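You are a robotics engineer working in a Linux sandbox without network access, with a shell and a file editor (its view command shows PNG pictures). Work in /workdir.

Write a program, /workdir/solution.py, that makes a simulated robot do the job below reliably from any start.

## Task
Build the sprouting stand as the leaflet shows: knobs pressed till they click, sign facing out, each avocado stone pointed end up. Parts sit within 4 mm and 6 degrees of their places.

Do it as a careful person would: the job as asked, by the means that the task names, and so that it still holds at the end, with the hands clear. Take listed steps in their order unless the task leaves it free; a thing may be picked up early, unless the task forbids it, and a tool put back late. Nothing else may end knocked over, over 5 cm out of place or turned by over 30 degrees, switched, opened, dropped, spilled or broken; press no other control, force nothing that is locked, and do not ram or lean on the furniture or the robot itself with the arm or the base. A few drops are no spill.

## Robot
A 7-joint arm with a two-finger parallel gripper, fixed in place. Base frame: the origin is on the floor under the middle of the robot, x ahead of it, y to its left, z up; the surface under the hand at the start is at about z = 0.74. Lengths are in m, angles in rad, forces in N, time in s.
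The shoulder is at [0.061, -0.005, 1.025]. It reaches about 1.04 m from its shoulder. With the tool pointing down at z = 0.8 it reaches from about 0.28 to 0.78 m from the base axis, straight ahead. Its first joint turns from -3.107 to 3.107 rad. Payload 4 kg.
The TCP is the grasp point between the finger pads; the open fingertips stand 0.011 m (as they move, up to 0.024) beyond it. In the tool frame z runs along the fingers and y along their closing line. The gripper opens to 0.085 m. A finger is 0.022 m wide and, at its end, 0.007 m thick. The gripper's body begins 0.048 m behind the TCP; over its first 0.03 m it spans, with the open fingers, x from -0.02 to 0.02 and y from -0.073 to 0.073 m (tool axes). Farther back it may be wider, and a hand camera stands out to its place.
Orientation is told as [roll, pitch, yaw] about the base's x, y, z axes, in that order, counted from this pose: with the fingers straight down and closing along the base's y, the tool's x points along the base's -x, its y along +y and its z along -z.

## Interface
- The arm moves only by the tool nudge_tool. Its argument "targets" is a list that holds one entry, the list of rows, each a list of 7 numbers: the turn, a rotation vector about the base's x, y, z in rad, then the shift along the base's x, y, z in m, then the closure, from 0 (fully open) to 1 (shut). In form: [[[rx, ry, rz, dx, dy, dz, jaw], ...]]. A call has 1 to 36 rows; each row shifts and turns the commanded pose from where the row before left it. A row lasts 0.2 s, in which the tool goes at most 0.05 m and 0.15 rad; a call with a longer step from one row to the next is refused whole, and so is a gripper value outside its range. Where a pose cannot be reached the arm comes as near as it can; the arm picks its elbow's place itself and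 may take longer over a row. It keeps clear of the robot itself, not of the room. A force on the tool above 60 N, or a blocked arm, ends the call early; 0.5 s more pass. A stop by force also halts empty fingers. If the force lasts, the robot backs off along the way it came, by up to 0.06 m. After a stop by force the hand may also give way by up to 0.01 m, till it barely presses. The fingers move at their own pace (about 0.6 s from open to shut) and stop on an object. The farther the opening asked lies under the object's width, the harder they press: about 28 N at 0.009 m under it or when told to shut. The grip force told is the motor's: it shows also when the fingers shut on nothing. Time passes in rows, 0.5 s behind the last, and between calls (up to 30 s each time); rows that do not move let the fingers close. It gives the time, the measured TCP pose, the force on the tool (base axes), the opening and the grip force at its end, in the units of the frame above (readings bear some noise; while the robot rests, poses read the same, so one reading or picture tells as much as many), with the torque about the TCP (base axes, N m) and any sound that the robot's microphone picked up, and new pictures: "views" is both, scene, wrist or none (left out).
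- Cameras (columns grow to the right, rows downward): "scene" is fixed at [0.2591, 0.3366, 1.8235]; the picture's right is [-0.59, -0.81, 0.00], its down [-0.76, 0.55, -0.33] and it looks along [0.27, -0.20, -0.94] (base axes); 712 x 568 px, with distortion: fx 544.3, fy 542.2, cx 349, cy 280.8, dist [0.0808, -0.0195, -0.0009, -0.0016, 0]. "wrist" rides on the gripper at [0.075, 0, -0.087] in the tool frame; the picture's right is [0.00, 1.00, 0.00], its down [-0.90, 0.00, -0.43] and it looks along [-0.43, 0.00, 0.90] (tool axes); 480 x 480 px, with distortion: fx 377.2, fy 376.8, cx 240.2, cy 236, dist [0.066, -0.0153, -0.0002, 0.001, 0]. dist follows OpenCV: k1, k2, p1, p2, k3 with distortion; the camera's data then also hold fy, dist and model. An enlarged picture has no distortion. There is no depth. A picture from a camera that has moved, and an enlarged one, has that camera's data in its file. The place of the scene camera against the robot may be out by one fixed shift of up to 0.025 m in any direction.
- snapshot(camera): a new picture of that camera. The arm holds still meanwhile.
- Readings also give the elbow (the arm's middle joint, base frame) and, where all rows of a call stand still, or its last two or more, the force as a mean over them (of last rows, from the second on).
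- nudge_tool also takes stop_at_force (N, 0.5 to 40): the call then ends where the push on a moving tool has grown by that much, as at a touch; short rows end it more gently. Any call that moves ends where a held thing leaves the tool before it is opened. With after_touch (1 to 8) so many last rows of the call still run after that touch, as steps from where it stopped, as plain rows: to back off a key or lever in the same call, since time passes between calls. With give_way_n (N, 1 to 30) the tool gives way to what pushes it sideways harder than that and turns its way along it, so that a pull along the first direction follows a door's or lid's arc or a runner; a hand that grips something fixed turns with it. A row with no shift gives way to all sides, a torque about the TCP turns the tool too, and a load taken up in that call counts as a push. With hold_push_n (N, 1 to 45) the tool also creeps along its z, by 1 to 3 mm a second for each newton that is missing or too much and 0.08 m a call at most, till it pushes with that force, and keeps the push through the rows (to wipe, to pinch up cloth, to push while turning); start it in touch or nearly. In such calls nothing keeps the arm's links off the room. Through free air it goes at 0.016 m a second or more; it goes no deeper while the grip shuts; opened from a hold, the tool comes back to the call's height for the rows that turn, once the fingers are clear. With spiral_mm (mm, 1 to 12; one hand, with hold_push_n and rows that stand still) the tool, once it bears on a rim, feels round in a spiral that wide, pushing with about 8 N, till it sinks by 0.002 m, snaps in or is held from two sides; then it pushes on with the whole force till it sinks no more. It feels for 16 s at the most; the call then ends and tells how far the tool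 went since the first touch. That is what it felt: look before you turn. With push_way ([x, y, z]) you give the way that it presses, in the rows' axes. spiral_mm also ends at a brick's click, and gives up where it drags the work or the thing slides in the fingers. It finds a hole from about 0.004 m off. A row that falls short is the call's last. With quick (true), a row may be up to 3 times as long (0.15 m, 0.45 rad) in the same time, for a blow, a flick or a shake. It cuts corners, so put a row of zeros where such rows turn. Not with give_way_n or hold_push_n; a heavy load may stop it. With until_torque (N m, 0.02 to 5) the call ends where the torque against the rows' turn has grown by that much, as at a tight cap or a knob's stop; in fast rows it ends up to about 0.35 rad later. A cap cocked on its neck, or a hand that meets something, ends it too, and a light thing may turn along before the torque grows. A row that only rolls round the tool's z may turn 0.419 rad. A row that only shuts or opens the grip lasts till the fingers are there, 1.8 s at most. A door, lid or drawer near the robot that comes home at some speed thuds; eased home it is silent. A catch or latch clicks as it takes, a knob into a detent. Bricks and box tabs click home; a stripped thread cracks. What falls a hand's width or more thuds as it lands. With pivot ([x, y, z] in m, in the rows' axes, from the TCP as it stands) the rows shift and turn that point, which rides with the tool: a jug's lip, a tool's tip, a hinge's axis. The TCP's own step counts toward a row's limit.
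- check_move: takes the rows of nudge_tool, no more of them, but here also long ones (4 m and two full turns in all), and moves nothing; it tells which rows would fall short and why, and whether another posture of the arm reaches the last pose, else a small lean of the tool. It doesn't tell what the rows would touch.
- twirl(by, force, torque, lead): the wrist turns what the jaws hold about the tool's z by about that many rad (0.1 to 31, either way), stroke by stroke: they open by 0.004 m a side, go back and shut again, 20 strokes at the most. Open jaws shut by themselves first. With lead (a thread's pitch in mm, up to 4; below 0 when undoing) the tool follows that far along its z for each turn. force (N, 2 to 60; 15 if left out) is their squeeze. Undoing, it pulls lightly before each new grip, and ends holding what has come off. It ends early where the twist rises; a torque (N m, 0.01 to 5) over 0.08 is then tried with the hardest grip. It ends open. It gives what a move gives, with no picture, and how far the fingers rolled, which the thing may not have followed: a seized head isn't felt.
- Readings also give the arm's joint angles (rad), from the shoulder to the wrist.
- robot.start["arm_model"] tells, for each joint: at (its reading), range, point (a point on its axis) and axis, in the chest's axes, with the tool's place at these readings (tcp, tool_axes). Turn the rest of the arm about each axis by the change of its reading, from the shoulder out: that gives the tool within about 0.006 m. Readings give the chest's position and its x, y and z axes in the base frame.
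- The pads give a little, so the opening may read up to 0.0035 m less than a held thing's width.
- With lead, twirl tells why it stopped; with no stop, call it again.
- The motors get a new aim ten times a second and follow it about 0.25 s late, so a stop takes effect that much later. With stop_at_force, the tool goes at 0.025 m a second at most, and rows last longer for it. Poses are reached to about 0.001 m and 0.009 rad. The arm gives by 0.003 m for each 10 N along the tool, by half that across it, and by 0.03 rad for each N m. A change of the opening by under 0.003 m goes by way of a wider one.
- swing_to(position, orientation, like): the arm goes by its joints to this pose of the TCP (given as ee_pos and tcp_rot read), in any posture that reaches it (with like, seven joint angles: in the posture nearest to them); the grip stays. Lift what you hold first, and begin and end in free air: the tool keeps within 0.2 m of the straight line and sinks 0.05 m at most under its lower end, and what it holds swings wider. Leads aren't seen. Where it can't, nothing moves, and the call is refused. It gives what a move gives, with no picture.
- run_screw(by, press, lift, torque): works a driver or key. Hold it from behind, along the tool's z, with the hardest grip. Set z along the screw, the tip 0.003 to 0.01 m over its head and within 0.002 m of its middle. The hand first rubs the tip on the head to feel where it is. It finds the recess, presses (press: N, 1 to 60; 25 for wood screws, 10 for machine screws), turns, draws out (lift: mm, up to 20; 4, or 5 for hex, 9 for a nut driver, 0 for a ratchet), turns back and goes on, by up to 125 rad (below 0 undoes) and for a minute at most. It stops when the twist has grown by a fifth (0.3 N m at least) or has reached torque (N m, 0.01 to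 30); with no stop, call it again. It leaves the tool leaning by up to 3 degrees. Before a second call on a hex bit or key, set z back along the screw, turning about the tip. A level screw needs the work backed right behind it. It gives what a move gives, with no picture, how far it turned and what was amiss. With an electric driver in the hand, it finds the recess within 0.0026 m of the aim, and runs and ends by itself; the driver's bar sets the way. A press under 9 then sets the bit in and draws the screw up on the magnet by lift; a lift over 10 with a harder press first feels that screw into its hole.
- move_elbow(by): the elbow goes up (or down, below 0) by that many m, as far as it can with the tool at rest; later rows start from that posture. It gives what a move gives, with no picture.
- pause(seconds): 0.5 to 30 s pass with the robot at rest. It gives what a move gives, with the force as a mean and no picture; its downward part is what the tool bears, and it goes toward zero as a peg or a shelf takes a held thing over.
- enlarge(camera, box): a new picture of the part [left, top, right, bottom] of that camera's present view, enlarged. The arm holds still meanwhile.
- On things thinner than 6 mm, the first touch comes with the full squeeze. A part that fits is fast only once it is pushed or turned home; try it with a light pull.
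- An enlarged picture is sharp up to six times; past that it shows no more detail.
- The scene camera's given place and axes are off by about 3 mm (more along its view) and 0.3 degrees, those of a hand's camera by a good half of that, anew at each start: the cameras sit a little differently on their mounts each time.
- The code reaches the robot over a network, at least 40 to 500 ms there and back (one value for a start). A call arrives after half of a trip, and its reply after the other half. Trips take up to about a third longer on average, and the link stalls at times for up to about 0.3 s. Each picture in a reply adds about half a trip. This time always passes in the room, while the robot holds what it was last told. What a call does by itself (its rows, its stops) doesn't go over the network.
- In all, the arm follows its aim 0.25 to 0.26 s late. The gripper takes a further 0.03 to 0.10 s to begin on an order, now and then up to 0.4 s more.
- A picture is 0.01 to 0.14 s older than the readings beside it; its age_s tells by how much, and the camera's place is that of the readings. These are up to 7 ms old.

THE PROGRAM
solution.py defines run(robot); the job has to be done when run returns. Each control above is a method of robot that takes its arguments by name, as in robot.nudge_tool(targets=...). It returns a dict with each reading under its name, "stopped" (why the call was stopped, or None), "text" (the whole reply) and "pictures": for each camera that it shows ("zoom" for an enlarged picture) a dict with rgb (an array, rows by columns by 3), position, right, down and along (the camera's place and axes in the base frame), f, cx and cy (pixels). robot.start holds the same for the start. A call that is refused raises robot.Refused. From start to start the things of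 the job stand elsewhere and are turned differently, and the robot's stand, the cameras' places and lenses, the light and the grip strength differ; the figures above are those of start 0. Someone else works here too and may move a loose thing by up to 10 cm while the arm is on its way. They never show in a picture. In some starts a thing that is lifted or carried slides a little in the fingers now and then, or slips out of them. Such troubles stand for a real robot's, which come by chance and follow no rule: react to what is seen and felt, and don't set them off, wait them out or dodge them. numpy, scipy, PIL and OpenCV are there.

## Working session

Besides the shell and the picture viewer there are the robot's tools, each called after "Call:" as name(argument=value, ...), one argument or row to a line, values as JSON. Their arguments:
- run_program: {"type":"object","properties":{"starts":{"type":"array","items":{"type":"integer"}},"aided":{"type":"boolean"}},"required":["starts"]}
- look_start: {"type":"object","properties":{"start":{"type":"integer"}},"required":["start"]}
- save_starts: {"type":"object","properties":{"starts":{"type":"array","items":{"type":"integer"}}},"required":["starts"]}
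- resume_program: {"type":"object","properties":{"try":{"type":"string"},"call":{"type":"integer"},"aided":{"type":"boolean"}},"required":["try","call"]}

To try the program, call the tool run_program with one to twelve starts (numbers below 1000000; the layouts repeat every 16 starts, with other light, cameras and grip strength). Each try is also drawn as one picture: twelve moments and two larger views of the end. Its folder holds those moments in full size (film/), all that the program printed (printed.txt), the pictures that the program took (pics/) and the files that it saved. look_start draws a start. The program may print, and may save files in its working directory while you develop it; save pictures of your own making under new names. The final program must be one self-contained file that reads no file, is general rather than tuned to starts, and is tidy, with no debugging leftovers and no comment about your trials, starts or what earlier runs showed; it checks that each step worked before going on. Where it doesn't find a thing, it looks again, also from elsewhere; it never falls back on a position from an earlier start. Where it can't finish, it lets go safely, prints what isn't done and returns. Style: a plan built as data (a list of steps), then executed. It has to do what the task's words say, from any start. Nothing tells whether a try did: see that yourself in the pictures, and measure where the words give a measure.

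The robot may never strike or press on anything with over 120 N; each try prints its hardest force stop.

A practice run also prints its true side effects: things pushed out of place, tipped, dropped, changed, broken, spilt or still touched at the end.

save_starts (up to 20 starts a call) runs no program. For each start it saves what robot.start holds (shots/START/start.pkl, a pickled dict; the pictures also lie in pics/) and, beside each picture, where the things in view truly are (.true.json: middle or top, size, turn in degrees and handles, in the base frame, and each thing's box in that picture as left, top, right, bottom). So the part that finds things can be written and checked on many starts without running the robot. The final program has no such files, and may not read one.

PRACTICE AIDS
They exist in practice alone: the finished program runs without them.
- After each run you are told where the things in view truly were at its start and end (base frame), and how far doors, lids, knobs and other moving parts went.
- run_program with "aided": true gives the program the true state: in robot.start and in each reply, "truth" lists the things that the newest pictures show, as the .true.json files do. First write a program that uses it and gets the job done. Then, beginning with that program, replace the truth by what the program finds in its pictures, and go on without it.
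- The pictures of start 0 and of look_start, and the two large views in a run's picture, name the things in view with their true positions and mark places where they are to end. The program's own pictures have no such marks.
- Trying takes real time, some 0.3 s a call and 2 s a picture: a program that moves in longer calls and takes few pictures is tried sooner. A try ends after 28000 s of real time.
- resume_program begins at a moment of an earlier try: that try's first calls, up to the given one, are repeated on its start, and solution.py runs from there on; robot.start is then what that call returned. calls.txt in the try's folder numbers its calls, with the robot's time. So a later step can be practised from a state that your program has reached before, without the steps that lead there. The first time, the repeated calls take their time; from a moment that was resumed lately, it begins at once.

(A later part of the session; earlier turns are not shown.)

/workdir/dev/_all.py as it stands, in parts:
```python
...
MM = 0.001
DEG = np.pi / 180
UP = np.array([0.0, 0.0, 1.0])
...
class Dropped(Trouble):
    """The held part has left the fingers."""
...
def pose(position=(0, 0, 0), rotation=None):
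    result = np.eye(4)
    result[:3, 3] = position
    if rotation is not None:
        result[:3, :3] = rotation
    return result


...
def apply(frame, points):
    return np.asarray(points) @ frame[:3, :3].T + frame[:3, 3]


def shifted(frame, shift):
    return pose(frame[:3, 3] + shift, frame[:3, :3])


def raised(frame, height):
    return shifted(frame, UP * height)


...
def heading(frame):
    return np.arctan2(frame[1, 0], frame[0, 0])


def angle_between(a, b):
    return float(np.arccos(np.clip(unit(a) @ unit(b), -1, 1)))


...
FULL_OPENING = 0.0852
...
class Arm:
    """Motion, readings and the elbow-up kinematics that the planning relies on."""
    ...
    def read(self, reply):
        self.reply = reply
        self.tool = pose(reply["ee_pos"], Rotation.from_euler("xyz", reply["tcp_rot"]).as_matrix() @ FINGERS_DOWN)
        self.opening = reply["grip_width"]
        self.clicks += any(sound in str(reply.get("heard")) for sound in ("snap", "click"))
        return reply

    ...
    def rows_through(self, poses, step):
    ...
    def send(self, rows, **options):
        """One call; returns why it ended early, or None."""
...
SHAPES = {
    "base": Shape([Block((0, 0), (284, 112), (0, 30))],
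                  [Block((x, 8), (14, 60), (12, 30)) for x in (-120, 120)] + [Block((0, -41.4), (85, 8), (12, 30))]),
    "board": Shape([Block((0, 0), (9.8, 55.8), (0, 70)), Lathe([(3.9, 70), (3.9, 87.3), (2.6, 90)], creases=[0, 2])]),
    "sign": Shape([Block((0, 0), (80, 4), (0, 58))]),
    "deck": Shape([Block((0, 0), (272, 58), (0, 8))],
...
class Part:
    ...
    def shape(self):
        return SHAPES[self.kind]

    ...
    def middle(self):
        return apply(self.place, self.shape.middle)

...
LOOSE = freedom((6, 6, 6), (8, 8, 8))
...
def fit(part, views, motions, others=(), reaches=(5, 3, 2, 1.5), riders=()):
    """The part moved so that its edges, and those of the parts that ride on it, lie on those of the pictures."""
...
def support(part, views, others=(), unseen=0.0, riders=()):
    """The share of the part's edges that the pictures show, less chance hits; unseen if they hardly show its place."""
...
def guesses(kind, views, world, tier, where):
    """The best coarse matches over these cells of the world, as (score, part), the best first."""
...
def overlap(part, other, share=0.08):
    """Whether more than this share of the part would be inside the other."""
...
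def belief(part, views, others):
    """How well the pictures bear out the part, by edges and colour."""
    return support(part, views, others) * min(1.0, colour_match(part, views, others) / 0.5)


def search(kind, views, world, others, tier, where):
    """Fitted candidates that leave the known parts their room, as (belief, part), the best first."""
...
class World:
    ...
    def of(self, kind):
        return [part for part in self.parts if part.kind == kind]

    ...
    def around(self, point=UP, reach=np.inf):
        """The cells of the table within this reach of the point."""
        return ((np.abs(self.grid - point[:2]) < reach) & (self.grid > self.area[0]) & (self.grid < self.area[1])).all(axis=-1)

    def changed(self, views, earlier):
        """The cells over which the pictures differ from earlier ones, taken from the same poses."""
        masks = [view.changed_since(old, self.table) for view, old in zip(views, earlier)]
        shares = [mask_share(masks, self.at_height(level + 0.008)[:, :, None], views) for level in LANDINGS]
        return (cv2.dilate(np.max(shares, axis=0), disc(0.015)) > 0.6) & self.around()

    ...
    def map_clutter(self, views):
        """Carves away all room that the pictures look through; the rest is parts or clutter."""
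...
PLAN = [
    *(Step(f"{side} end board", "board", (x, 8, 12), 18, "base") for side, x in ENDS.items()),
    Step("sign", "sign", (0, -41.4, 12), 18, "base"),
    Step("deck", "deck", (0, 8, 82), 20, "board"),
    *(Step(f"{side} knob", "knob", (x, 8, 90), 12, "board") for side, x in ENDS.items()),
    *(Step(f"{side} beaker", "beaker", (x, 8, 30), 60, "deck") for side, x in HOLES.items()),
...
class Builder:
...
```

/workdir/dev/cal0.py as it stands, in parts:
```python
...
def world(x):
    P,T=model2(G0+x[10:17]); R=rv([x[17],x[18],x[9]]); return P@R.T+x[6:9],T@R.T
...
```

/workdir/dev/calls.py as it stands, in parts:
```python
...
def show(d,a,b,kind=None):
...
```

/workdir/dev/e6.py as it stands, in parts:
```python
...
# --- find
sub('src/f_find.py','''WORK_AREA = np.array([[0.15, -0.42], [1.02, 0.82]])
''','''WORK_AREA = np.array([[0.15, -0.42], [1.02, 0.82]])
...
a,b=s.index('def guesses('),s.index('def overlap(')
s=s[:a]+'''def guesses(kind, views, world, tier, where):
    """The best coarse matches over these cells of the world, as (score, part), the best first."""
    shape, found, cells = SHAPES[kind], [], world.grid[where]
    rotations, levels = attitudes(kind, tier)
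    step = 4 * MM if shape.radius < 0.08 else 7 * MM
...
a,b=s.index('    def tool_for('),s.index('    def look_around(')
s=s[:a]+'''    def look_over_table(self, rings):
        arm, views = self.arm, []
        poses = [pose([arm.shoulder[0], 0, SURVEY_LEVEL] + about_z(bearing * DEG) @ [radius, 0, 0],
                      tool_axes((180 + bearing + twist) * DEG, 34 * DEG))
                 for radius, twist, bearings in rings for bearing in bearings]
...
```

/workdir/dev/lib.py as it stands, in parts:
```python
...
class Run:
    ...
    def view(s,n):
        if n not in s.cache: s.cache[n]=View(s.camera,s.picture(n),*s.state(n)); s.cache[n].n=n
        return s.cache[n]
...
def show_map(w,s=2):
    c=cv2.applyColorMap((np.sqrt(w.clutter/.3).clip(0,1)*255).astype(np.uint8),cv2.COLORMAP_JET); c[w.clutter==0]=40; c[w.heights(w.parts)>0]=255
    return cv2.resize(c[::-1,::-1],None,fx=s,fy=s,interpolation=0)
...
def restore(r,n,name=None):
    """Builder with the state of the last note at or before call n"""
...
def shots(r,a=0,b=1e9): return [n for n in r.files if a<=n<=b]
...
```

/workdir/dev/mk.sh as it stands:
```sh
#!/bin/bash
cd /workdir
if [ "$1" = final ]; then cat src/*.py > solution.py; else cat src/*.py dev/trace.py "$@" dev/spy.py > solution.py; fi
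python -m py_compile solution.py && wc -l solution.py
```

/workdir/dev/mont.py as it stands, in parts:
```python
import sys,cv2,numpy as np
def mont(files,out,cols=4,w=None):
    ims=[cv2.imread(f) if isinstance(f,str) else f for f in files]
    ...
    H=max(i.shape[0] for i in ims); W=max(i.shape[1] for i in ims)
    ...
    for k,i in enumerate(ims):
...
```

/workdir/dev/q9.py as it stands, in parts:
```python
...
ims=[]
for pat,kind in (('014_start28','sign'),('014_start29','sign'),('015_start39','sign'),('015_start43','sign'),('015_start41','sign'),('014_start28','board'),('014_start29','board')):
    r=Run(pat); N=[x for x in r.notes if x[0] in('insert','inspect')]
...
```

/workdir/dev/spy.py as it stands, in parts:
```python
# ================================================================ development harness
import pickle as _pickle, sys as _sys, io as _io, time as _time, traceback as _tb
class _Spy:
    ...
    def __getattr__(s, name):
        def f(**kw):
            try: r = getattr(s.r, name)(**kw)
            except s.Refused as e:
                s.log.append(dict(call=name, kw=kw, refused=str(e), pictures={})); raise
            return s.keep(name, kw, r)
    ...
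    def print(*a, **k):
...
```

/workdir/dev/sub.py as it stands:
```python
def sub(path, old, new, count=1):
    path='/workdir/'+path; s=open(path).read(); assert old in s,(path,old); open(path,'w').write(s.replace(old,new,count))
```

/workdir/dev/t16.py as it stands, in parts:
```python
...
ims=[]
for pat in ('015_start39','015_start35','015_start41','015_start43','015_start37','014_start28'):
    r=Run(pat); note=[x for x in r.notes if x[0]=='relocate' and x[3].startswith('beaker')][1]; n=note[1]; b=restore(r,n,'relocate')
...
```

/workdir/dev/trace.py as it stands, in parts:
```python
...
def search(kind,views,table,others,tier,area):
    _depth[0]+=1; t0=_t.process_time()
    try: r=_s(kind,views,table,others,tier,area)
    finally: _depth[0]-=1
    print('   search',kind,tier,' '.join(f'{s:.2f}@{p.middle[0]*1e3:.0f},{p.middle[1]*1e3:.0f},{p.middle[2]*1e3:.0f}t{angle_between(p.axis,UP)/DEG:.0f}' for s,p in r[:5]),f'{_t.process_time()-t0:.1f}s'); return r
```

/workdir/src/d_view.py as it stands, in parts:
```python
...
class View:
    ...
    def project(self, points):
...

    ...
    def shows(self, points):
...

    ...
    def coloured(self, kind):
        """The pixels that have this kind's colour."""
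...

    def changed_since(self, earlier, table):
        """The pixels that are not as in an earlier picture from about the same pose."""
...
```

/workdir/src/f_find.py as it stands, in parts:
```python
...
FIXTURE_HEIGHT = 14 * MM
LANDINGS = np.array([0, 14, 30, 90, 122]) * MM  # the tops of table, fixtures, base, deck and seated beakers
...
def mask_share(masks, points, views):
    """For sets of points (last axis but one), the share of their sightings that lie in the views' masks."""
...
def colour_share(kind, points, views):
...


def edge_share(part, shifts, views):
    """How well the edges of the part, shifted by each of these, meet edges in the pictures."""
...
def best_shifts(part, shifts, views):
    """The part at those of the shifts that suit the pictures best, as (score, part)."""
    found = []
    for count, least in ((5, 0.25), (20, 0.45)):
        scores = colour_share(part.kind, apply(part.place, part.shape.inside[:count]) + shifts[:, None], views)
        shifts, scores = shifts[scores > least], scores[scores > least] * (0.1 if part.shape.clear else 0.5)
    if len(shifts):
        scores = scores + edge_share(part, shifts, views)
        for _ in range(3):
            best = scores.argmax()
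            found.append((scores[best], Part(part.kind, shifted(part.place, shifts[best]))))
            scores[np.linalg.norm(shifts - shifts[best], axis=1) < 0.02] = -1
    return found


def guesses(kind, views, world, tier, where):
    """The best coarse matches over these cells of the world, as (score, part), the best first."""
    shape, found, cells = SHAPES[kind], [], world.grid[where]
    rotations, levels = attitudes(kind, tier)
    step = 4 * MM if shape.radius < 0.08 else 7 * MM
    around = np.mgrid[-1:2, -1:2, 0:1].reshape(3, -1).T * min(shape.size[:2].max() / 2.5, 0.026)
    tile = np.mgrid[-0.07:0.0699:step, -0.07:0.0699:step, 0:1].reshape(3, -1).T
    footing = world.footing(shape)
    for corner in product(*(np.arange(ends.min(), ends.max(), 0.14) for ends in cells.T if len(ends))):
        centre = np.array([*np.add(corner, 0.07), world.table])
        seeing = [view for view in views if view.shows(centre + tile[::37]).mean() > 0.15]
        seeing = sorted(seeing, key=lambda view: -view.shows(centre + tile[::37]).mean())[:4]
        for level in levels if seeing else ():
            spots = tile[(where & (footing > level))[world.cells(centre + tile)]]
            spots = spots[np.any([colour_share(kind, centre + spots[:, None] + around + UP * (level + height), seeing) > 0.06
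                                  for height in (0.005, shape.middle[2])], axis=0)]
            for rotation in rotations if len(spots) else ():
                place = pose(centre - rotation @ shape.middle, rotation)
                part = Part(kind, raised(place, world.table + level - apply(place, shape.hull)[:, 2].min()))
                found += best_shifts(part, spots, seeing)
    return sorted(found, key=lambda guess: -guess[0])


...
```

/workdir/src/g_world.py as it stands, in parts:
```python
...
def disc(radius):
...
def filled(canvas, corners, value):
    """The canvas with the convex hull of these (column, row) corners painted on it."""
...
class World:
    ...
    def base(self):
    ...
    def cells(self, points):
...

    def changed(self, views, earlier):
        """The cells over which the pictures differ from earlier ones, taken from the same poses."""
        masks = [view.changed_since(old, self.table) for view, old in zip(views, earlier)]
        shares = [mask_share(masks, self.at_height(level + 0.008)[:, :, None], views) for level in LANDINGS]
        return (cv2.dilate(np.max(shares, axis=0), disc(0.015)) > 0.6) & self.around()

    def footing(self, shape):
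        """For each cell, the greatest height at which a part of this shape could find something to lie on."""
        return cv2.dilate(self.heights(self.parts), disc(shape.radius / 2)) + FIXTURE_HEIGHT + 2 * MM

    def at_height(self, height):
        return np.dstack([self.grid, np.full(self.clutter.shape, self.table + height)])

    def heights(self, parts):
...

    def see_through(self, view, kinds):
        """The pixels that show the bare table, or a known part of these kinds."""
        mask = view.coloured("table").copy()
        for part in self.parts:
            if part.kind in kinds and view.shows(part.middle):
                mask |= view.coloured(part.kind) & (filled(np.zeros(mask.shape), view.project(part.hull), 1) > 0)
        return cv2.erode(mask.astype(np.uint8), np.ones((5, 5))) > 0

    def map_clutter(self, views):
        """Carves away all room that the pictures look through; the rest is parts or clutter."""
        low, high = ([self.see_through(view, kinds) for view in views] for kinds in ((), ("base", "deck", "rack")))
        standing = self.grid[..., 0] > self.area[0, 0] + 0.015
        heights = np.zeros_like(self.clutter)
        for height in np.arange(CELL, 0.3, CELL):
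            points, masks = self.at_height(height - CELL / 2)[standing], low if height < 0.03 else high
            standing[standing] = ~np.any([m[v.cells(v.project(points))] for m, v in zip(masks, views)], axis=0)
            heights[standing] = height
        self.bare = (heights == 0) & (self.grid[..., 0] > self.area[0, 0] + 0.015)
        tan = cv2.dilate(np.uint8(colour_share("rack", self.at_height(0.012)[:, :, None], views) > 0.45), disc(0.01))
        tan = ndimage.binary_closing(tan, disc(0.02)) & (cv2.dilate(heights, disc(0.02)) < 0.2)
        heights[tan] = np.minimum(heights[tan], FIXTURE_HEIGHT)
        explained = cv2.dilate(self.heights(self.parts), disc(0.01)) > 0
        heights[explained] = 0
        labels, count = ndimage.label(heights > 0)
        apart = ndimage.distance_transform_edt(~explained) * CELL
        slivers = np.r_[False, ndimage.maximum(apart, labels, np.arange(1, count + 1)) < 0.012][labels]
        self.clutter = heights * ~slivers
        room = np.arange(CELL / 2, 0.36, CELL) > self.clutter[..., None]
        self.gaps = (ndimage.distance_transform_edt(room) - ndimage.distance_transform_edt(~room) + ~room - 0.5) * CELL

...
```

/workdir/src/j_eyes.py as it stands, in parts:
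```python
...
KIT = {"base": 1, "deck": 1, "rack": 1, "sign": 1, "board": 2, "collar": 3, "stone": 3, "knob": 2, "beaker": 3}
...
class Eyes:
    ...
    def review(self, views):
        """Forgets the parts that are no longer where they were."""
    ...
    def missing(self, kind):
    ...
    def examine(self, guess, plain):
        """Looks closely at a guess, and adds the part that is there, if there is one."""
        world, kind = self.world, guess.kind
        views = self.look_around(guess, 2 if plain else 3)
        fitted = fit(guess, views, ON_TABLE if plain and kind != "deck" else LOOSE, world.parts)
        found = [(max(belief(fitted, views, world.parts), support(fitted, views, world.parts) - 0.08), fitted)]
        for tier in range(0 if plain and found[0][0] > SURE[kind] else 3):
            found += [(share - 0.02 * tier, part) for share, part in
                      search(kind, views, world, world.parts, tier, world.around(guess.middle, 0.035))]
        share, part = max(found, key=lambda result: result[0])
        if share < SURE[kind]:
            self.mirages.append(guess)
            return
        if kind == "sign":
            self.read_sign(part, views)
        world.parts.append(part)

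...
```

```bash
cd /workdir/dev; export OMP_NUM_THREADS=1 OPENBLAS_NUM_THREADS=1; sed -i 's/support(fitted, views, world.parts) - 0.08/support(fitted, views, world.parts) - 0.04/' ../src/j_eyes.py; cat > t20.py <<'E'
from lib import *
ims=[]
for pat,i,drop in (('015_start40',1,'beaker'),('015_start39',1,'sign'),('015_start37',1,'collar'),('015_start42',1,'deck')):
    r=Run(pat); S=[x[1] for x in r.notes if x[0]=='survey']; b=restore(r,S[i],'survey'); w=b.world
    A=[r.view(n) for n in shots(r)[:11]]; B=[r.view(n) for n in shots(r,S[i])[:11]]
    t=time.time(); b.eyes.review(B); where=w.changed(B,A); w.map_clutter(B); print(pat,'changed %.2f'%(where.sum()/w.around().sum()),'%.1fs'%(time.time()-t),{k:b.eyes.missing(k) for k in KIT if b.eyes.missing(k)})
    m=show_map(w); m[cv2.resize(np.uint8(where)[::-1,::-1],None,fx=2,fy=2,interpolation=0)>0,1]//=2; m[cv2.resize(np.uint8(where)[::-1,::-1],None,fx=2,fy=2,interpolation=0)>0,2]|=128; ims.append(m)
    w.parts.remove(w.of(drop)[-1])
    for k in KIT:
        for tier in (0,1,2) if b.eyes.missing(k) else ():
            t=time.time(); res=search(k,B,w,w.parts,tier,where); print('  ',k,tier,' '.join(f'{s:.2f}@{p.middle[0]*1e3:.0f},{p.middle[1]*1e3:.0f},{p.middle[2]*1e3:.0f}t{angle_between(p.axis,UP)/DEG:.0f}' for s,p in res[:4]),'%.1fs'%(time.time()-t))
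cv2.imwrite('o.png',np.vstack([np.hstack(ims[:2]),np.hstack(ims[2:])]))
E
rm -f o.png; time python t20.py
```

```text
Still running in the background as job /tmp/bash_jobs.1000/e6265c23056c (pid 5040).
```

View /workdir/dev/o.png

```text
The path /workdir/dev/o.png does not exist. Please provide a valid path.
```

```bash
cat /tmp/bash_jobs.1000/e6265c23056c/stdout; top -bn1 | head -12
```

```text
top - 01:51:19 up  6:46,  0 users,  load average: 1.00, 0.92, 0.70
Tasks: 74 total, 2 running, 72 sleep, 0 d-sleep, 0 stopped, 0 zombie
%Cpu(s): 48.8 us,  0.0 sy,  0.0 ni, 48.8 id,  2.4 wa,  0.0 hi,  0.0 si,  0.0 st 
MiB Mem :   3987.2 total,   3262.3 free,    670.7 used,    276.1 buff/cache     
MiB Swap:      0.0 total,      0.0 free,      0.0 used.   3316.6 avail Mem 

  PID USER      PR  NI    VIRT    RES    SHR S  %CPU  %MEM     TIME+ COMMAND
 5045 agent     20   0  760828 388072  51852 R  98.9   9.5   9:47.77 python3.13
    1 root      10 -10   63204  11952   9176 S   0.0   0.3   0:43.20 process_a+
    2 root      20   0       0      0      0 S   0.0   0.0   0:00.01 kthreadd
    3 root      20   0       0      0      0 S   0.0   0.0   0:00.00 pool_work+
    4 root       0 -20       0      0      0 I   0.0   0.0   0:00.00 kworker/R+
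```

```bash
kill -- -$(cat /tmp/bash_jobs.1000/e6265c23056c/pid); cd /workdir/dev; export OMP_NUM_THREADS=1 OPENBLAS_NUM_THREADS=1; sed -i 's/for tier in (0,1,2) if/for tier in (0,1) if/' t20.py; timeout 400 python -u t20.py
```

```text
015_start40 changed 0.30 10.7s {'collar': 1}
   collar 0 0.44@659,15,750t0 0.17@903,-293,750t0 0.17@856,-275,750t0 0.14@947,-315,750t0 2.3s
   collar 1 0.53@658,15,751t1 0.46@870,-413,777t72 0.40@923,-301,777t62 0.40@903,-389,764t60 30.9s
   beaker 0 0.11@661,204,786t0 0.10@571,-243,786t0 0.10@618,-169,786t0 0.10@717,199,786t0 3.2s
   beaker 1 0.28@706,224,771t87 0.25@706,336,754t88 0.25@619,-270,775t97 0.23@728,285,765t97 64.5s
015_start39 changed 0.23 9.5s {'knob': 1}
   sign 0  1.6s
   sign 1 0.16@657,-380,784t2 0.13@515,-410,768t5 0.12@509,-406,782t1 0.08@662,-332,785t1 4.0s
   knob 0 0.56@317,90,750t0 0.24@825,-350,750t0 0.21@895,-406,750t0 0.15@852,-284,750t0 0.4s
   knob 1 0.56@317,90,750t0 0.43@543,411,875t170 0.40@826,-350,750t87 0.18@853,-286,751t88 3.2s
015_start37 changed 0.32 25.4s {'collar': 1, 'stone': 1}
   collar 0 0.16@954,-310,750t0 0.13@919,-285,750t0 0.12@557,-335,750t0 0.12@921,352,750t0 2.3s
   collar 1 0.43@945,-287,762t60 0.42@403,208,866t0 0.40@894,-266,781t103 0.38@925,-269,765t103 32.1s
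   stone 0  0.4s
   stone 1 0.34@465,227,881t91 0.26@488,263,789t91 5.6s
015_start42 changed 0.24 8.8s {}
   deck 0  2.3s
   deck 1 0.48@549,167,826t1 0.12@566,308,831t7 0.09@580,235,775t3 0.08@573,326,775t7 14.6s
```

View /workdir/dev/o.png

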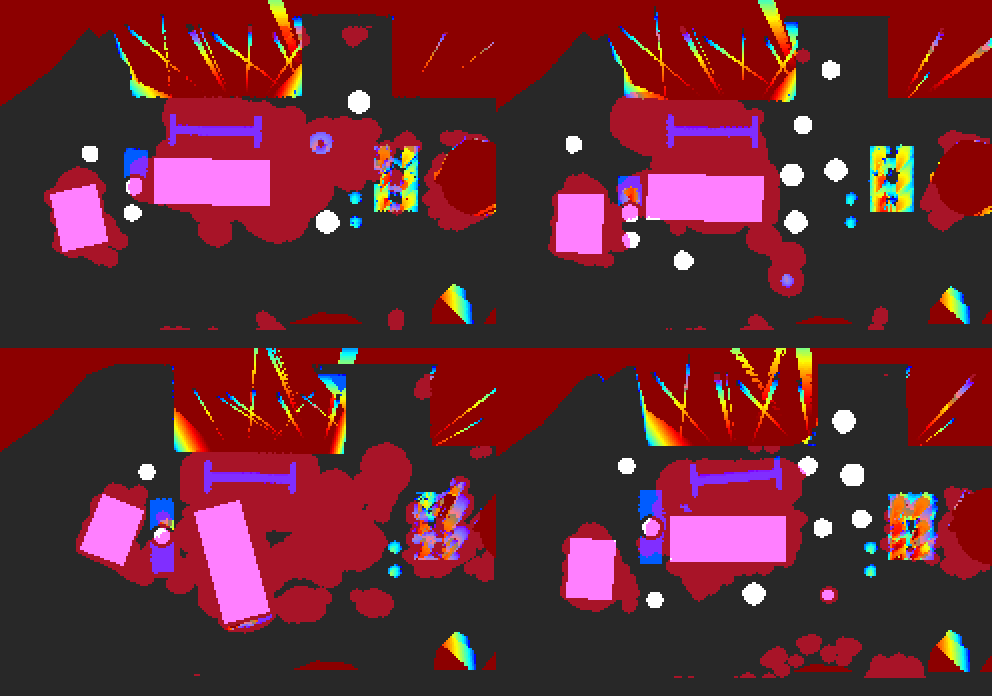

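```bash
cd /workdir/dev; export OMP_NUM_THREADS=1 OPENBLAS_NUM_THREADS=1; cat > e7.py <<'E'
from sub import sub
sub('src/f_find.py','''        for level in levels if seeing else ():
            spots = tile[(where & (footing > level))[world.cells(centre + tile)]]
            spots = spots[np.any([colour_share(kind, centre + spots[:, None] + around + UP * (level + height), seeing) > 0.06
                                  for height in (0.005, shape.middle[2])], axis=0)]
            for rotation in rotations if len(spots) else ():
                place = pose(centre - rotation @ shape.middle, rotation)
                part = Part(kind, raised(place, world.table + level - apply(place, shape.hull)[:, 2].min()))
                found += best_shifts(part, spots, seeing)
''','''        spots = np.vstack([tile[(where & (footing > level))[world.cells(centre + tile)]] + UP * level for level in levels])
        if seeing:
            spots = spots[np.any([colour_share(kind, centre + spots[:, None] + around + UP * height, seeing) > 0.06
                                  for height in (0.005, shape.middle[2])], axis=0)]
        for rotation in rotations if seeing and len(spots) else ():
            place = pose(centre - rotation @ shape.middle, rotation)
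            found += best_shifts(Part(kind, raised(place, world.table - apply(place, shape.hull)[:, 2].min())), spots, seeing)
''')
sub('src/f_find.py','''        scores = scores + edge_share(part, shifts, views)
''','''        middle = shifts.mean(axis=0)
        scores = scores + edge_share(Part(part.kind, shifted(part.place, middle)), shifts - middle, views)
''')
sub('src/f_find.py','''            scores[np.linalg.norm(shifts - shifts[best], axis=1) < 0.02] = -1''','''            scores[np.linalg.norm((shifts - shifts[best]) * [1, 1, 1.6], axis=1) < 0.02] = -1''')
sub('src/f_find.py','footing = world.footing(shape)','footing = world.footing(shape.radius / 2)')
s=open('/workdir/src/g_world.py').read()
a,b=s.index('    def changed('),s.index('    def at_height(')
s=s[:a]+'''    def changed(self, views, earlier):
        """The cells over which the pictures show news: no known part, and not what earlier ones from these poses show."""
        masks = [view.changed_since(old, self.table) & ~self.explained(view, SHAPES) for view, old in zip(views, earlier)]
        shares = [mask_share(masks, self.at_height(level + 0.008)[:, :, None], views) * (self.footing(0.02) > level)
                  for level in LANDINGS]
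        return (cv2.dilate(np.max(shares, axis=0), disc(0.015)) > 0.6) & self.around()

    def footing(self, reach):
        """For each cell, the greatest height at which a part that reaches so far could find something to lie on."""
        return cv2.dilate(self.heights(self.parts), disc(reach)) + FIXTURE_HEIGHT + 2 * MM

'''+s[b:]
a,b=s.index('    def see_through('),s.index('    def map_clutter(')
s=s[:a]+'''    def explained(self, view, kinds):
        """The pixels that show a known part of these kinds."""
        mask = np.zeros(view.free.shape, bool)
        for part in self.parts:
            if part.kind in kinds and view.shows(apply(part.place, part.shape.inside)).any():
                mask |= view.coloured(part.kind) & (filled(np.zeros(mask.shape), view.project(part.hull), 1) > 0)
        return mask

'''+s[b:]
s=s.replace('''        low, high = ([self.see_through(view, kinds) for view in views] for kinds in ((), ("base", "deck", "rack")))''','''        low, high = ([ndimage.minimum_filter(view.coloured("table") | self.explained(view, kinds), 5) for view in views]
                     for kinds in ((), ("base", "deck", "rack")))''')
open('/workdir/src/g_world.py','w').write(s)
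sub('dev/spy.py','''        def f(**kw):
''','''        def f(**kw):
            if _time.process_time() > globals().get('BUDGET', 1500): raise RuntimeError('dev budget used up')
''')
E
python e7.py; cat > drop.py <<'E'

# ---- dev: let go of parts on the way, to practise finding them again
BUDGET=2600
_rng=[None]; _todo={}; _now=[False]
_ins=Builder.insert
def _ins2(s,step,g):
    if _rng[0] is None:
        _rng[0]=np.random.default_rng(int(abs(s.world.base.middle[0])*1e7)%100000)
        for k in DROP_KINDS: c=[x for x in PLAN if x.kind==k]; _todo[c[_rng[0].integers(len(c))]]=1
    _now[0]=bool(_todo.pop(step,0))
    return _ins(s,step,g)
Builder.insert=_ins2
_gl=Arm.glide
def _gl2(s,*poses,step=0.048):
    if _now[0] and len(poses)>1:
        _now[0]=False; n=max(1,int(len(poses)*_rng[0].random()**1.5*0.9))
        rows=s.rows_through(poses[:n+1],step); jaw=float(np.clip(1-(s.opening+0.014)/FULL_OPENING,0,1))
        rows=[r[:6]+[jaw if i>=len(rows)-3 else r[6]] for i,r in enumerate(rows)]
        print('DEVDROP',n,len(poses)); s.send(rows[:36]); s.aim=s.tool.copy(); s.jaw=jaw; s.holding=None
        raise Dropped('the part left the fingers')
    return _gl(s,*poses,step=step)
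Arm.glide=_gl2
E
timeout 400 python -u t20.py
```

```text
015_start40 changed 0.20 6.7s {'collar': 1}
   collar 0 0.44@659,15,750t0 0.17@856,-275,750t0 0.16@895,-292,750t0 0.14@947,-315,750t0 2.3s
   collar 1 0.53@658,15,751t1 0.50@931,-270,763t62 0.48@936,-264,779t62 0.45@927,-328,778t61 14.5s
   beaker 0 0.13@666,361,786t0 0.11@661,204,786t0 0.11@647,297,786t0 0.10@717,199,786t0 2.1s
   beaker 1 0.28@706,224,771t87 0.25@706,336,754t88 0.23@728,285,765t97 0.23@661,220,759t93 29.5s
015_start39 changed 0.14 6.4s {'knob': 1}
   sign 0  1.5s
   sign 1 0.16@657,-380,784t2 2.5s
   knob 0 0.56@317,90,750t0 0.21@895,-406,750t0 0.2s
   knob 1 0.56@317,90,750t0 0.43@543,411,875t170 0.29@891,-395,765t86 0.26@895,-407,750t4 2.7s
015_start37 changed 0.23 25.5s {'collar': 1, 'stone': 1}
   collar 0 0.14@511,-308,750t0 0.12@557,-335,750t0 0.11@541,-267,750t0 0.09@618,-236,750t0 2.0s
   collar 1 0.42@403,208,866t0 0.24@618,-224,769t97 0.24@761,302,784t67 0.24@545,-254,773t89 14.6s
   stone 0  0.4s
   stone 1 0.32@465,227,882t86 0.26@488,263,789t91 3.7s
015_start42 changed 0.12 6.9s {}
   deck 0  1.9s
   deck 1 0.47@548,311,826t1 0.25@548,95,826t2 0.11@545,378,834t1 0.10@571,264,774t2 12.0s
```

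View /workdir/dev/o.png

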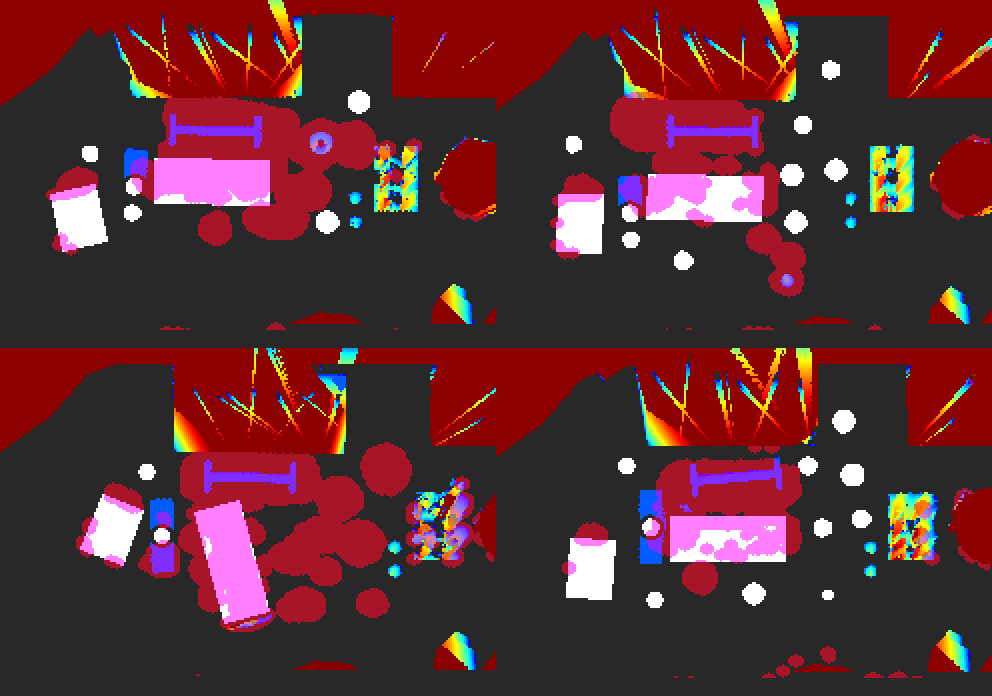

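```bash
cd /workdir/dev; export OMP_NUM_THREADS=1 OPENBLAS_NUM_THREADS=1; cat > t21.py <<'E'
from lib import *
r=Run('015_start42'); S=[x[1] for x in r.notes if x[0]=='survey']; b=restore(r,S[1],'survey'); w=b.world
A=[r.view(n) for n in shots(r)[:11]]; B=[r.view(n) for n in shots(r,S[1])[:11]]
b.eyes.review(B); d=w.of('deck')[0]; w.parts.remove(d); where=w.changed(B,A)
print(d.middle,support(d,B,w.parts),belief(d,B,w.parts),[ (o.kind,overlap(d,o)) for o in w.parts if overlap(d,o)])
G=guesses('deck',B,w,1,where)
for s,g in G[:14]:
    f=fit(g,B,LOOSE,w.parts,(7,5,3,2,1.5)); print('%.2f'%s,g.middle*1e3,'%.0f'%(heading(g.place)/DEG),f.middle*1e3,'%.2f'%belief(f,B,w.parts))
E
python t21.py
```

```text
[0.55 0.24 0.83] 0.5902622307901692 0.5902622307901692 []
0.59 [545.  166.  833.6] 88 [548.81 166.78 826.53] 0.46
0.56 [552.  166.  833.6] 92 [549.08 166.75 826.77] 0.45
0.56 [545.  166.  833.6] -92 [548.78 166.78 826.57] 0.46
0.55 [552.  166.  833.6] -88 [549.2  166.74 827.07] 0.43
0.54 [545.  306.  833.6] 92 [547.66 310.72 827.15] 0.38
0.53 [552.  166.  833.6] -84 [550.89 167.04 830.96] 0.12
0.50 [545.  166.  833.6] -96 [546.18 166.42 830.65] 0.12
0.49 [545.  306.  833.6] 88 [548.39 310.8  826.02] 0.43
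0.49 [545.  306.  833.6] -88 [547.43 310.69 827.46] 0.35
0.48 [545.  306.  833.6] 96 [545.51 310.05 830.59] 0.13
0.48 [531.  166.  833.6] -100 [531.96 166.55 834.46] 0.08
0.48 [538.  166.  833.6] 84 [539.59 167.03 830.48] 0.14
0.47 [538.  166.  833.6] 80 [538.47 167.5  832.53] 0.12
0.46 [552.  166.  833.6] -80 [550.99 167.11 831.99] 0.09
```

```bash
cd /workdir/dev; sed -i 's|footing = world.footing(shape.radius / 2)|footing = world.footing(shape.radius)|' ../src/f_find.py; cat > dropall.py <<'E'
DROP_KINDS=('board','sign','deck','knob','beaker','collar','stone')
E
cat > dropsmall.py <<'E'
DROP_KINDS=('knob','beaker','collar','stone')
E
sed -i 's/^import pickle as _pickle/cv2.setNumThreads(1)\nimport pickle as _pickle/' spy.py; ./mk.sh dev/drop.py dev/dropall.py
```

```text
1878 solution.py
```

Call:
run_program(
  starts=[45,46,47,48],
  aided=true,
)

```text
start 45: the program ran to its end; ended at 1964 s after 846 calls; force stops 0; side effects: none; picture: runs/017_start45/film.png
truly, at the start (base frame, m): slotted oak base middle [0.48, 0.119, 0.755], turned -33.0 degrees; end board middle [0.56, 0.486, 0.79], turned -22.0 degrees; end board middle [0.606, 0.467, 0.79], turned -22.0 degrees; chalk sign middle [0.512, 0.506, 0.774], turned -112.0 degrees; holed deck middle [0.7, 0.12, 0.758], turned -90.0 degrees; clear beaker middle [0.38, -0.147, 0.786], turned -75.0 degrees; sprouting collar middle [0.552, -0.061, 0.75], turned -84.0 degrees; avocado stone middle [0.434, 0.357, 0.767], turned -85.0 degrees; clear beaker middle [0.636, -0.076, 0.786], turned 68.0 degrees; sprouting collar middle [0.682, -0.205, 0.75], turned 126.0 degrees; avocado stone middle [0.499, 0.362, 0.767], turned -85.0 degrees; clear beaker middle [0.716, -0.107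, 0.786], turned -90.0 degrees; sprouting collar middle [0.775, -0.194, 0.75], turned 37.0 degrees; avocado stone middle [0.665, 0.304, 0.763], turned 152.0 degrees; wooden knob middle [0.477, -0.154, 0.75], turned 108.0 degrees; wooden knob middle [0.603, -0.146, 0.75], turned 35.0 degrees
truly, at the end (base frame, m): slotted oak base middle [0.48, 0.119, 0.755], turned -33.0 degrees; end board middle [0.585, 0.061, 0.797], turned 147.0 degrees; end board middle [0.383, 0.19, 0.797], turned 147.0 degrees; chalk sign middle [0.458, 0.085, 0.781], turned -33.0 degrees; holed deck middle [0.485, 0.126, 0.826], turned 147.0 degrees; clear beaker middle [0.546, 0.086, 0.816], turned 17.0 degrees; sprouting collar middle [0.423, 0.166, 0.864], turned -41.0 degrees; avocado stone middle [0.486, 0.125, 0.881], turned -58.0 degrees; clear beaker middle [0.485, 0.125, 0.816], turned 171.0 degrees; sprouting collar middle [0.486, 0.125, 0.864], turned -162.0 degrees; avocado stone middle [0.546, 0.086, 0.881], turned -103.0 degrees; clear beaker middle [0.423, 0.165, 0.816], turned -24.0 degrees; sprouting collar middle [0.546, 0.086, 0.864], turned -55.0 degrees; avocado stone middle [0.423, 0.166, 0.881], turned -29.0 degrees; wooden knob middle [0.383, 0.19, 0.841], turned 165.0 degrees; wooden knob middle [0.585, 0.061, 0.841], turned 136.0 degrees
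The stand is built.

start 46: the program ran to its end; ended at 2148 s after 564 calls; force stops 0; side effects: none; picture: runs/017_start46/film.png
truly, at the start (base frame, m): slotted oak base middle [0.55, 0.225, 0.755], turned -90.0 degrees; end board middle [0.554, 0.568, 0.79], turned -3.0 degrees; end board middle [0.604, 0.565, 0.79], turned -3.0 degrees; chalk sign middle [0.502, 0.571, 0.774], turned -93.0 degrees; holed deck middle [0.682, 0.226, 0.758], turned -92.0 degrees; clear beaker middle [0.775, -0.091, 0.786], turned -104.0 degrees; sprouting collar middle [0.397, 0.219, 0.75], turned -79.0 degrees; avocado stone middle [0.423, 0.407, 0.763], turned -17.0 degrees; clear beaker middle [0.409, 0.069, 0.786], turned 137.0 degrees; sprouting collar middle [0.729, 0.025, 0.75], turned -57.0 degrees; avocado stone middle [0.57, 0.426, 0.767], turned -101.0 degrees; clear beaker middle [0.394, -0.03, 0.786], turned -113.0 degrees; sprouting collar middle [0.584, -0.036, 0.75], turned 15.0 degrees; avocado stone middle [0.682, 0.517, 0.763], turned 133.0 degrees; wooden knob middle [0.405, 0.336, 0.75], turned -126.0 degrees; wooden knob middle [0.691, -0.135, 0.75], turned -93.0 degrees
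truly, at the end (base frame, m): slotted oak base middle [0.55, 0.225, 0.755], turned -90.0 degrees; end board middle [0.558, 0.345, 0.797], turned -91.0 degrees; end board middle [0.618, 0.369, 0.769], turned 1.0 degrees; chalk sign middle [0.502, 0.571, 0.774], turned -93.0 degrees; holed deck middle [0.683, 0.226, 0.758], turned -92.0 degrees; clear beaker middle [0.775, -0.091, 0.786], turned -104.0 degrees; sprouting collar middle [0.397, 0.219, 0.75], turned -79.0 degrees; avocado stone middle [0.423, 0.407, 0.763], turned -17.0 degrees; clear beaker middle [0.409, 0.069, 0.786], turned 137.0 degrees; sprouting collar middle [0.729, 0.025, 0.75], turned -57.0 degrees; avocado stone middle [0.57, 0.426, 0.767], turned -101.0 degrees; clear beaker middle [0.394, -0.03, 0.786], turned -113.0 degrees; sprouting collar middle [0.584, -0.036, 0.75], turned 15.0 degrees; avocado stone middle [0.682, 0.517, 0.763], turned 133.0 degrees; wooden knob middle [0.405, 0.336, 0.75], turned -126.0 degrees; wooden knob middle [0.691, -0.135, 0.75], turned -93.0 degrees
Not done: right end board, sign, deck, left knob, right knob, middle beaker, left beaker, right beaker, middle collar, left collar, right collar, middle stone, left stone, right stone

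start 47: the program ran to its end; ended at 1566 s after 634 calls; force stops 0; side effects: none; picture: runs/017_start47/film.png
truly, at the start (base frame, m): slotted oak base middle [0.571, 0.227, 0.755], turned -89.0 degrees; end board middle [0.53, 0.542, 0.79], turned 5.0 degrees; end board middle [0.58, 0.546, 0.79], turned 5.0 degrees; chalk sign middle [0.478, 0.538, 0.774], turned -85.0 degrees; holed deck middle [0.685, 0.225, 0.758], turned -90.0 degrees; clear beaker middle [0.324, -0.036, 0.786], turned 89.0 degrees; sprouting collar middle [0.519, -0.032, 0.75], turned 109.0 degrees; avocado stone middle [0.41, 0.375, 0.763], turned 153.0 degrees; clear beaker middle [0.656, 0.018, 0.786], turned 145.0 degrees; sprouting collar middle [0.408, 0.209, 0.75], turned -174.0 degrees; avocado stone middle [0.637, 0.422, 0.767], turned -82.0 degrees; clear beaker middle [0.669, -0.061, 0.786], turned 179.0 degrees; sprouting collar middle [0.738, -0.074, 0.75], turned -79.0 degrees; avocado stone middle [0.778, 0.561, 0.763], turned -179.0 degrees; wooden knob middle [0.459, 0.082, 0.75], turned -152.0 degrees; wooden knob middle [0.482, 0.166, 0.75], turned 72.0 degrees
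truly, at the end (base frame, m): slotted oak base middle [0.571, 0.227, 0.755], turned -89.0 degrees; end board middle [0.577, 0.347, 0.797], turned 91.0 degrees; end board middle [0.582, 0.107, 0.797], turned 91.0 degrees; chalk sign middle [0.46, 0.393, 0.742], turned 75.0 degrees; holed deck middle [0.685, 0.225, 0.758], turned -90.0 degrees; clear beaker middle [0.324, -0.036, 0.786], turned 89.0 degrees; sprouting collar middle [0.519, -0.032, 0.75], turned 109.0 degrees; avocado stone middle [0.41, 0.375, 0.763], turned 153.0 degrees; clear beaker middle [0.656, 0.018, 0.786], turned 145.0 degrees; sprouting collar middle [0.408, 0.209, 0.75], turned -174.0 degrees; avocado stone middle [0.637, 0.422, 0.767], turned -82.0 degrees; clear beaker middle [0.669, -0.061, 0.786], turned 179.0 degrees; sprouting collar middle [0.738, -0.074, 0.75], turned -79.0 degrees; wooden knob middle [0.459, 0.082, 0.75], turned -152.0 degrees; wooden knob middle [0.482, 0.166, 0.75], turned 72.0 degrees; deck rest middle [0.685, 0.225, 0.747], turned -90.0 degrees
Not done: sign, deck, left knob, right knob, middle beaker, left beaker, right beaker, middle collar, left collar, right collar, middle stone, left stone, right stone

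start 48: the program ran to its end; ended at 1505 s after 555 calls; force stops 0; side effects: none; picture: runs/017_start48/film.png
truly, at the start (base frame, m): slotted oak base middle [0.396, 0.079, 0.755], turned -1.0 degrees; end board middle [0.606, 0.478, 0.79], turned 0.0 degrees; end board middle [0.656, 0.478, 0.79], turned 0.0 degrees; chalk sign middle [0.554, 0.477, 0.774], turned -90.0 degrees; holed deck middle [0.611, 0.192, 0.751], turned -86.0 degrees; clear beaker middle [0.475, -0.039, 0.786], turned -83.0 degrees; sprouting collar middle [0.554, -0.099, 0.75], turned -90.0 degrees; avocado stone middle [0.5, 0.378, 0.767], turned -92.0 degrees; clear beaker middle [0.571, -0.029, 0.786], turned -94.0 degrees; sprouting collar middle [0.651, -0.145, 0.75], turned -63.0 degrees; avocado stone middle [0.566, 0.375, 0.767], turned -92.0 degrees; clear beaker middle [0.7, -0.04, 0.786], turned 88.0 degrees; sprouting collar middle [0.78, -0.144, 0.75], turned 32.0 degrees; avocado stone middle [0.716, 0.371, 0.763], turned -7.0 degrees; wooden knob middle [0.338, -0.044, 0.75], turned -62.0 degrees; wooden knob middle [0.478, 0.268, 0.75], turned -72.0 degrees
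truly, at the end (base frame, m): slotted oak base middle [0.396, 0.08, 0.755], turned -2.0 degrees; end board middle [0.276, 0.091, 0.797], turned 178.0 degrees; end board middle [0.516, 0.085, 0.797], turned 178.0 degrees; chalk sign middle [0.521, 0.312, 0.748], turned -71.0 degrees; holed deck middle [0.611, 0.192, 0.751], turned -86.0 degrees; clear beaker middle [0.475, -0.039, 0.786], turned -83.0 degrees; sprouting collar middle [0.554, -0.099, 0.75], turned -90.0 degrees; avocado stone middle [0.5, 0.378, 0.767], turned -92.0 degrees; clear beaker middle [0.571, -0.029, 0.786], turned -94.0 degrees; sprouting collar middle [0.651, -0.145, 0.75], turned -63.0 degrees; avocado stone middle [0.566, 0.375, 0.767], turned -92.0 degrees; clear beaker middle [0.7, -0.04, 0.786], turned 88.0 degrees; sprouting collar middle [0.78, -0.144, 0.75], turned 32.0 degrees; avocado stone middle [0.716, 0.371, 0.763], turned -7.0 degrees; wooden knob middle [0.338, -0.044, 0.75], turned -62.0 degrees; wooden knob middle [0.478, 0.268, 0.75], turned -72.0 degrees
Not done: sign, deck, left knob, right knob, middle beaker, left beaker, right beaker, middle collar, left collar, right collar, middle stone, left stone, right stone
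```

```bash
cd /workdir/dev; export OMP_NUM_THREADS=1 OPENBLAS_NUM_THREADS=1; python rep.py '017*' | cut -c1-1800
```

```text
== 017_start45 t1964 cpu652 [37] examine deck(700.2,120.7,758.2 y90.0 t0.3) True
  lboa[51] 0.2/-5 <<[61] DEVDROP 12 28>> <<[62] left end board: the part left the fingers>> <<[89] find_all [v69 v71 v73..] # False [board(383.5,190.9,796.8 y-32.9 t0.0) board(383.5,190.9,805.8 y-32.9 t0.0) bo>> EX | lboa[96] 0.4/-15 SLID[ 1.8 -0.  11. ]-0.1s0.54. | rboa[117] 4.1/-56 DOWN | rboa[139] 0.0/0. | sig[161] 0.0/0 <<[171] DEVDROP 1 13>> <<[172] sign: the part left the fingers>> <<[200] find_all [v180 v182 v184..] # False [board(383.6,191.1,796.8 y-32.9 t0.0) board(383.6,191.1,805.8 y-32.9 t0.0)>> EX EX EX | sig[222] 0.0/0. | dec[249] 3.7/0r8x0 <<[259] DEVDROP 8 18>> <<[260] deck: the part left the fingers>> <<[287] find_all [v266 v268 v270..] # False [board(384.0,190.7,796.8 y-32.9 t0.0) board(384.0,190.7,805.8 y-32.9 t0.0)>> EX EX | dec[304] 0.7/5 <<[316] deck: the part left the fingers>> <<[342] find_all [v322 v324 v326..] # False [board(383.9,191.2,796.8 y-32.8 t0.0) board(383.9,191.2,805.8 y-32.8 t0.0)>> EX | dec[348] 1.1/0. | lkno[367] 0.5/0 <<[378] DEVDROP 13 15>> <<[379] left knob: the part left the fingers>> <<[406] find_all [v385 v387 v389..] # False [board(383.1,191.4,796.8 y-32.8 t0.0) board(383.1,191.4,805.8 y-32.8 t0.0)>> EX | lkno[412] 0.5/0. | rbea[491] 0.1/0 <<[501] DEVDROP 3 18>> <<[502] right beaker: the part left the fingers>> <<[529] find_all [v508 v510 v512..] # False [board(383.4,190.5,796.8 y-32.7 t0.0) board(383.4,190.5,805.8 y-32.7 t0.0)>> EX EX | rbea[550] 0.1/0. | mcol[570] 0.0/0 | mcol[576] 0.0/0. | rcol[617] 0.2/10 <<[627] DEVDROP 1 11>> <<[628] right collar: the part left the fingers>> <<[656] find_all [v635 v637 v639..] # False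 [board(382.9,190.3,796.8 y-32.8 t0.0) board(382.9,190.3,805.8 y-32.8 t0.0)>> EX | rcol[663] <<[663] right collar: found no way to take hold of it>> <<[690] find_all [v669 v671 v673..] # False [board(383.1,
  truth: 
== 017_start46 t2148 cpu2453 [38] examine deck(682.0,226.0,758.6 y88.4 t0.4) True
  lboa[53] 0.6/-20 SLID[0.8 0.2 4.3]0.1s0.61. | rboa[75] 1.0/-26 <<[85] DEVDROP 6 14>> <<[86] right end board: the part left the fingers>> <<[114] find_all [v93 v95 v97..] # False [board(558.0,346.0,796.9 y-90.1 t0.0) board(558.0,346.0,805.9 y-90.1 t0.0) bo>> EX EX EX EX EX | rboa[160] <<[160] right end board: found no way to take hold of it>> <<[188] find_all [v167 v169 v171..] # False [board(558.3,345.0,796.9 y-90.1 t0.0) board(558.3,345.0,805.9 y-90.1 t0.0)>> EX EX EX EX EX EX EX EX EX EX | rboa[320] <<[320] right end board: a board is nowhere to be seen>> <<[348] find_all [v327 v329 v331..] # False [board(558.3,345.2,796.9 y-90.0 t0.0) board(558.3,345.2,805.9 y-90.0 t0.0)>> EX EX EX EX EX | rboa[401] <<[401] right end board: found no way to take hold of it>> <<[429] find_all [v408 v410 v412..] # False [board(558.0,345.1,796.9 y-90.0 t0.0) board(558.0,345.1,805.9 y-90.0 t0.0)>> EX EX EX EX EX EX EX EX EX EX EX | rboa[562] <<[562] right end board: a board is nowhere to be seen>> <<[562] Giving up: too many attempts>> <<[564] Not done: right end board, sign, deck, left knob, right knob, middle beaker, left beaker, right beaker, middle>>
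  truth:  right end bo:MISSING sign:MISSING deck:MISSING left knob:MISSING right knob:MISSING middle beake:MISSING left beaker:MISSING right beaker:MISSING middle colla:MISSING left collar:MISSING right collar
== 017_start47 t1566 cpu395 [46] examine deck(685.0,225.3,757.8 y90.1 t0.3) True
  rboa[77] 0.5/15 <<[89] DEVDROP 1 13>> <<[90] right end board: the part left the fingers>> <<[119] find_all [v98 v100 v102..] # False [board(577.4,346.8,796.3 y-88.8 t0.0) board(577.4,346.8,805.3 y-88.8 t0.0) >> EX | rboa[131] 0.4/15 SLID[-0.4  0.5  1.9]0.4s0.43. | sig[149] 0.0/0 <<[159] DEVDROP 3 10>> <<[160] sign: the part left the fingers>> <<[188] find_all [v168 v170 v172..] # False [board(577.6,345.9,796.3 y-88.8 t0.0) board(577.6,345.9,805.3 y-88.8 t0.0)>> EX EX EX EX EX EX EX | sig[284] <<[284] sign: a sign is nowhere to be seen>> <<[312] find_all [v291 v293 v295..] # False [board(577.2,346.9,796.3 y-88.9 t0.0) board(577.2,346.9,805.3 y-88.9 t0.0)>> EX EX EX EX EX EX EX EX EX EX | sig[433] <<[433] sign: a sign is nowhere to be seen>> <<[459] find_all [v439 v441 v443..] # False [board(577.2,347.1,796.3 y-88.8 t0.0) board(577.2,347.1,805.3 y-88.8 t0.0)>> EX EX EX EX EX EX EX EX | sig[558] <<[558] sign: a sign is nowhere to be seen>> <<[585] find_all [v564 v566 v568..] # False [board(577.5,346.9,796.3 y-88.9 t0.0) board(577.5,346.9,805.3 y-88.9 t0.0)>> EX EX EX EX | sig[624] 1.9/-20 <<[632] Giving up: too many attempts>> <<[634] Not done: sign, deck, left knob, right knob, middle beaker, left beaker, right beaker, middle collar, left col>>
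  truth:  sign:MISSING deck:MISSING left knob:MISSING right knob:MISSING middle beake:MISSING left beaker:MISSING right beaker:MISSING middle colla:MISSING left collar:MISSING right collar:MISSING middle stone
== 017_start48 t1504 cpu328 [40] examine deck(611.0,192.3,751.2 y94.5 t13.6) True
  lboa[55] 0.6/-15 <<[65] DEVDROP 14 27>> <<[66] left end board: the part left the fingers>> <<[94] find_all [v73 v75 v77..] # False [board(276.0,90.1,796.9 y-1.3 t0.0) board(276.0,90.1,805.9 y-1.3 t0.0) board(>> EX | lboa[102] 0.5/-15 SLID[ 1.8 -0.7  9.4]0.3s0.45.. | rboa[134] 0.8/-20 SLID[-1.8 -0.2  0.2]-0.1s0.60. | sig[158] 0.2/0 <<[169] DEVDROP 4 14>> <<[170] sign: the part left the fingers>> <<[197] find_all [v176 v178 v180..] # False [board(276.5,91.1,796.9 y-1.5 t0.0) board(276.5,91.1,805.9 y-1.5 t0.0) boa>> EX EX EX EX EX | sig[264] <<[264] sign: a sign is nowhere to be seen>> <<[293] find_all [v272 v274 v276..] # False [board(276.4,90.9,796.9 y-1.4 t0.0) board(276.4,90.9,805.9 y-1.4 t0.0) boa>> EX EX EX EX EX EX EX | sig[377] <<[377] sign: a sign is nowhere to be seen>> <<[403] find_all [v383 v385 v387..] # False [board(276.2,91.1,796.9 y-1.5 t0.0) board(276.2,91.1,805.9 y-1.5 t0.0) boa>> EX EX EX EX EX | sig[475] <<[475] sign: a sign is nowhere to be seen>> <<[502] find_all [v481 v483 v485..] # False [board(276.6,90.9,796.9 y-1.5 t0.0) board(276.6,90.9,805.9 y-1.5 t0.0) boa>> EX EX EX EX EX | sig[553] <<[553] sign: found no way to take hold of it>> <<[553] Giving up: too many attempts>> <<[555] Not done: sign, deck, left knob, right knob, middle beaker, left beaker, right beaker, middle collar, left col>>
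  truth:  sign:MISSING deck:MISSING left knob:MISSING right knob:MISSING middle beake:MISSING left beaker:MISSING right beaker:MISSING middle colla:MISSING left collar:MISSING right collar:MISSING middle stone
```

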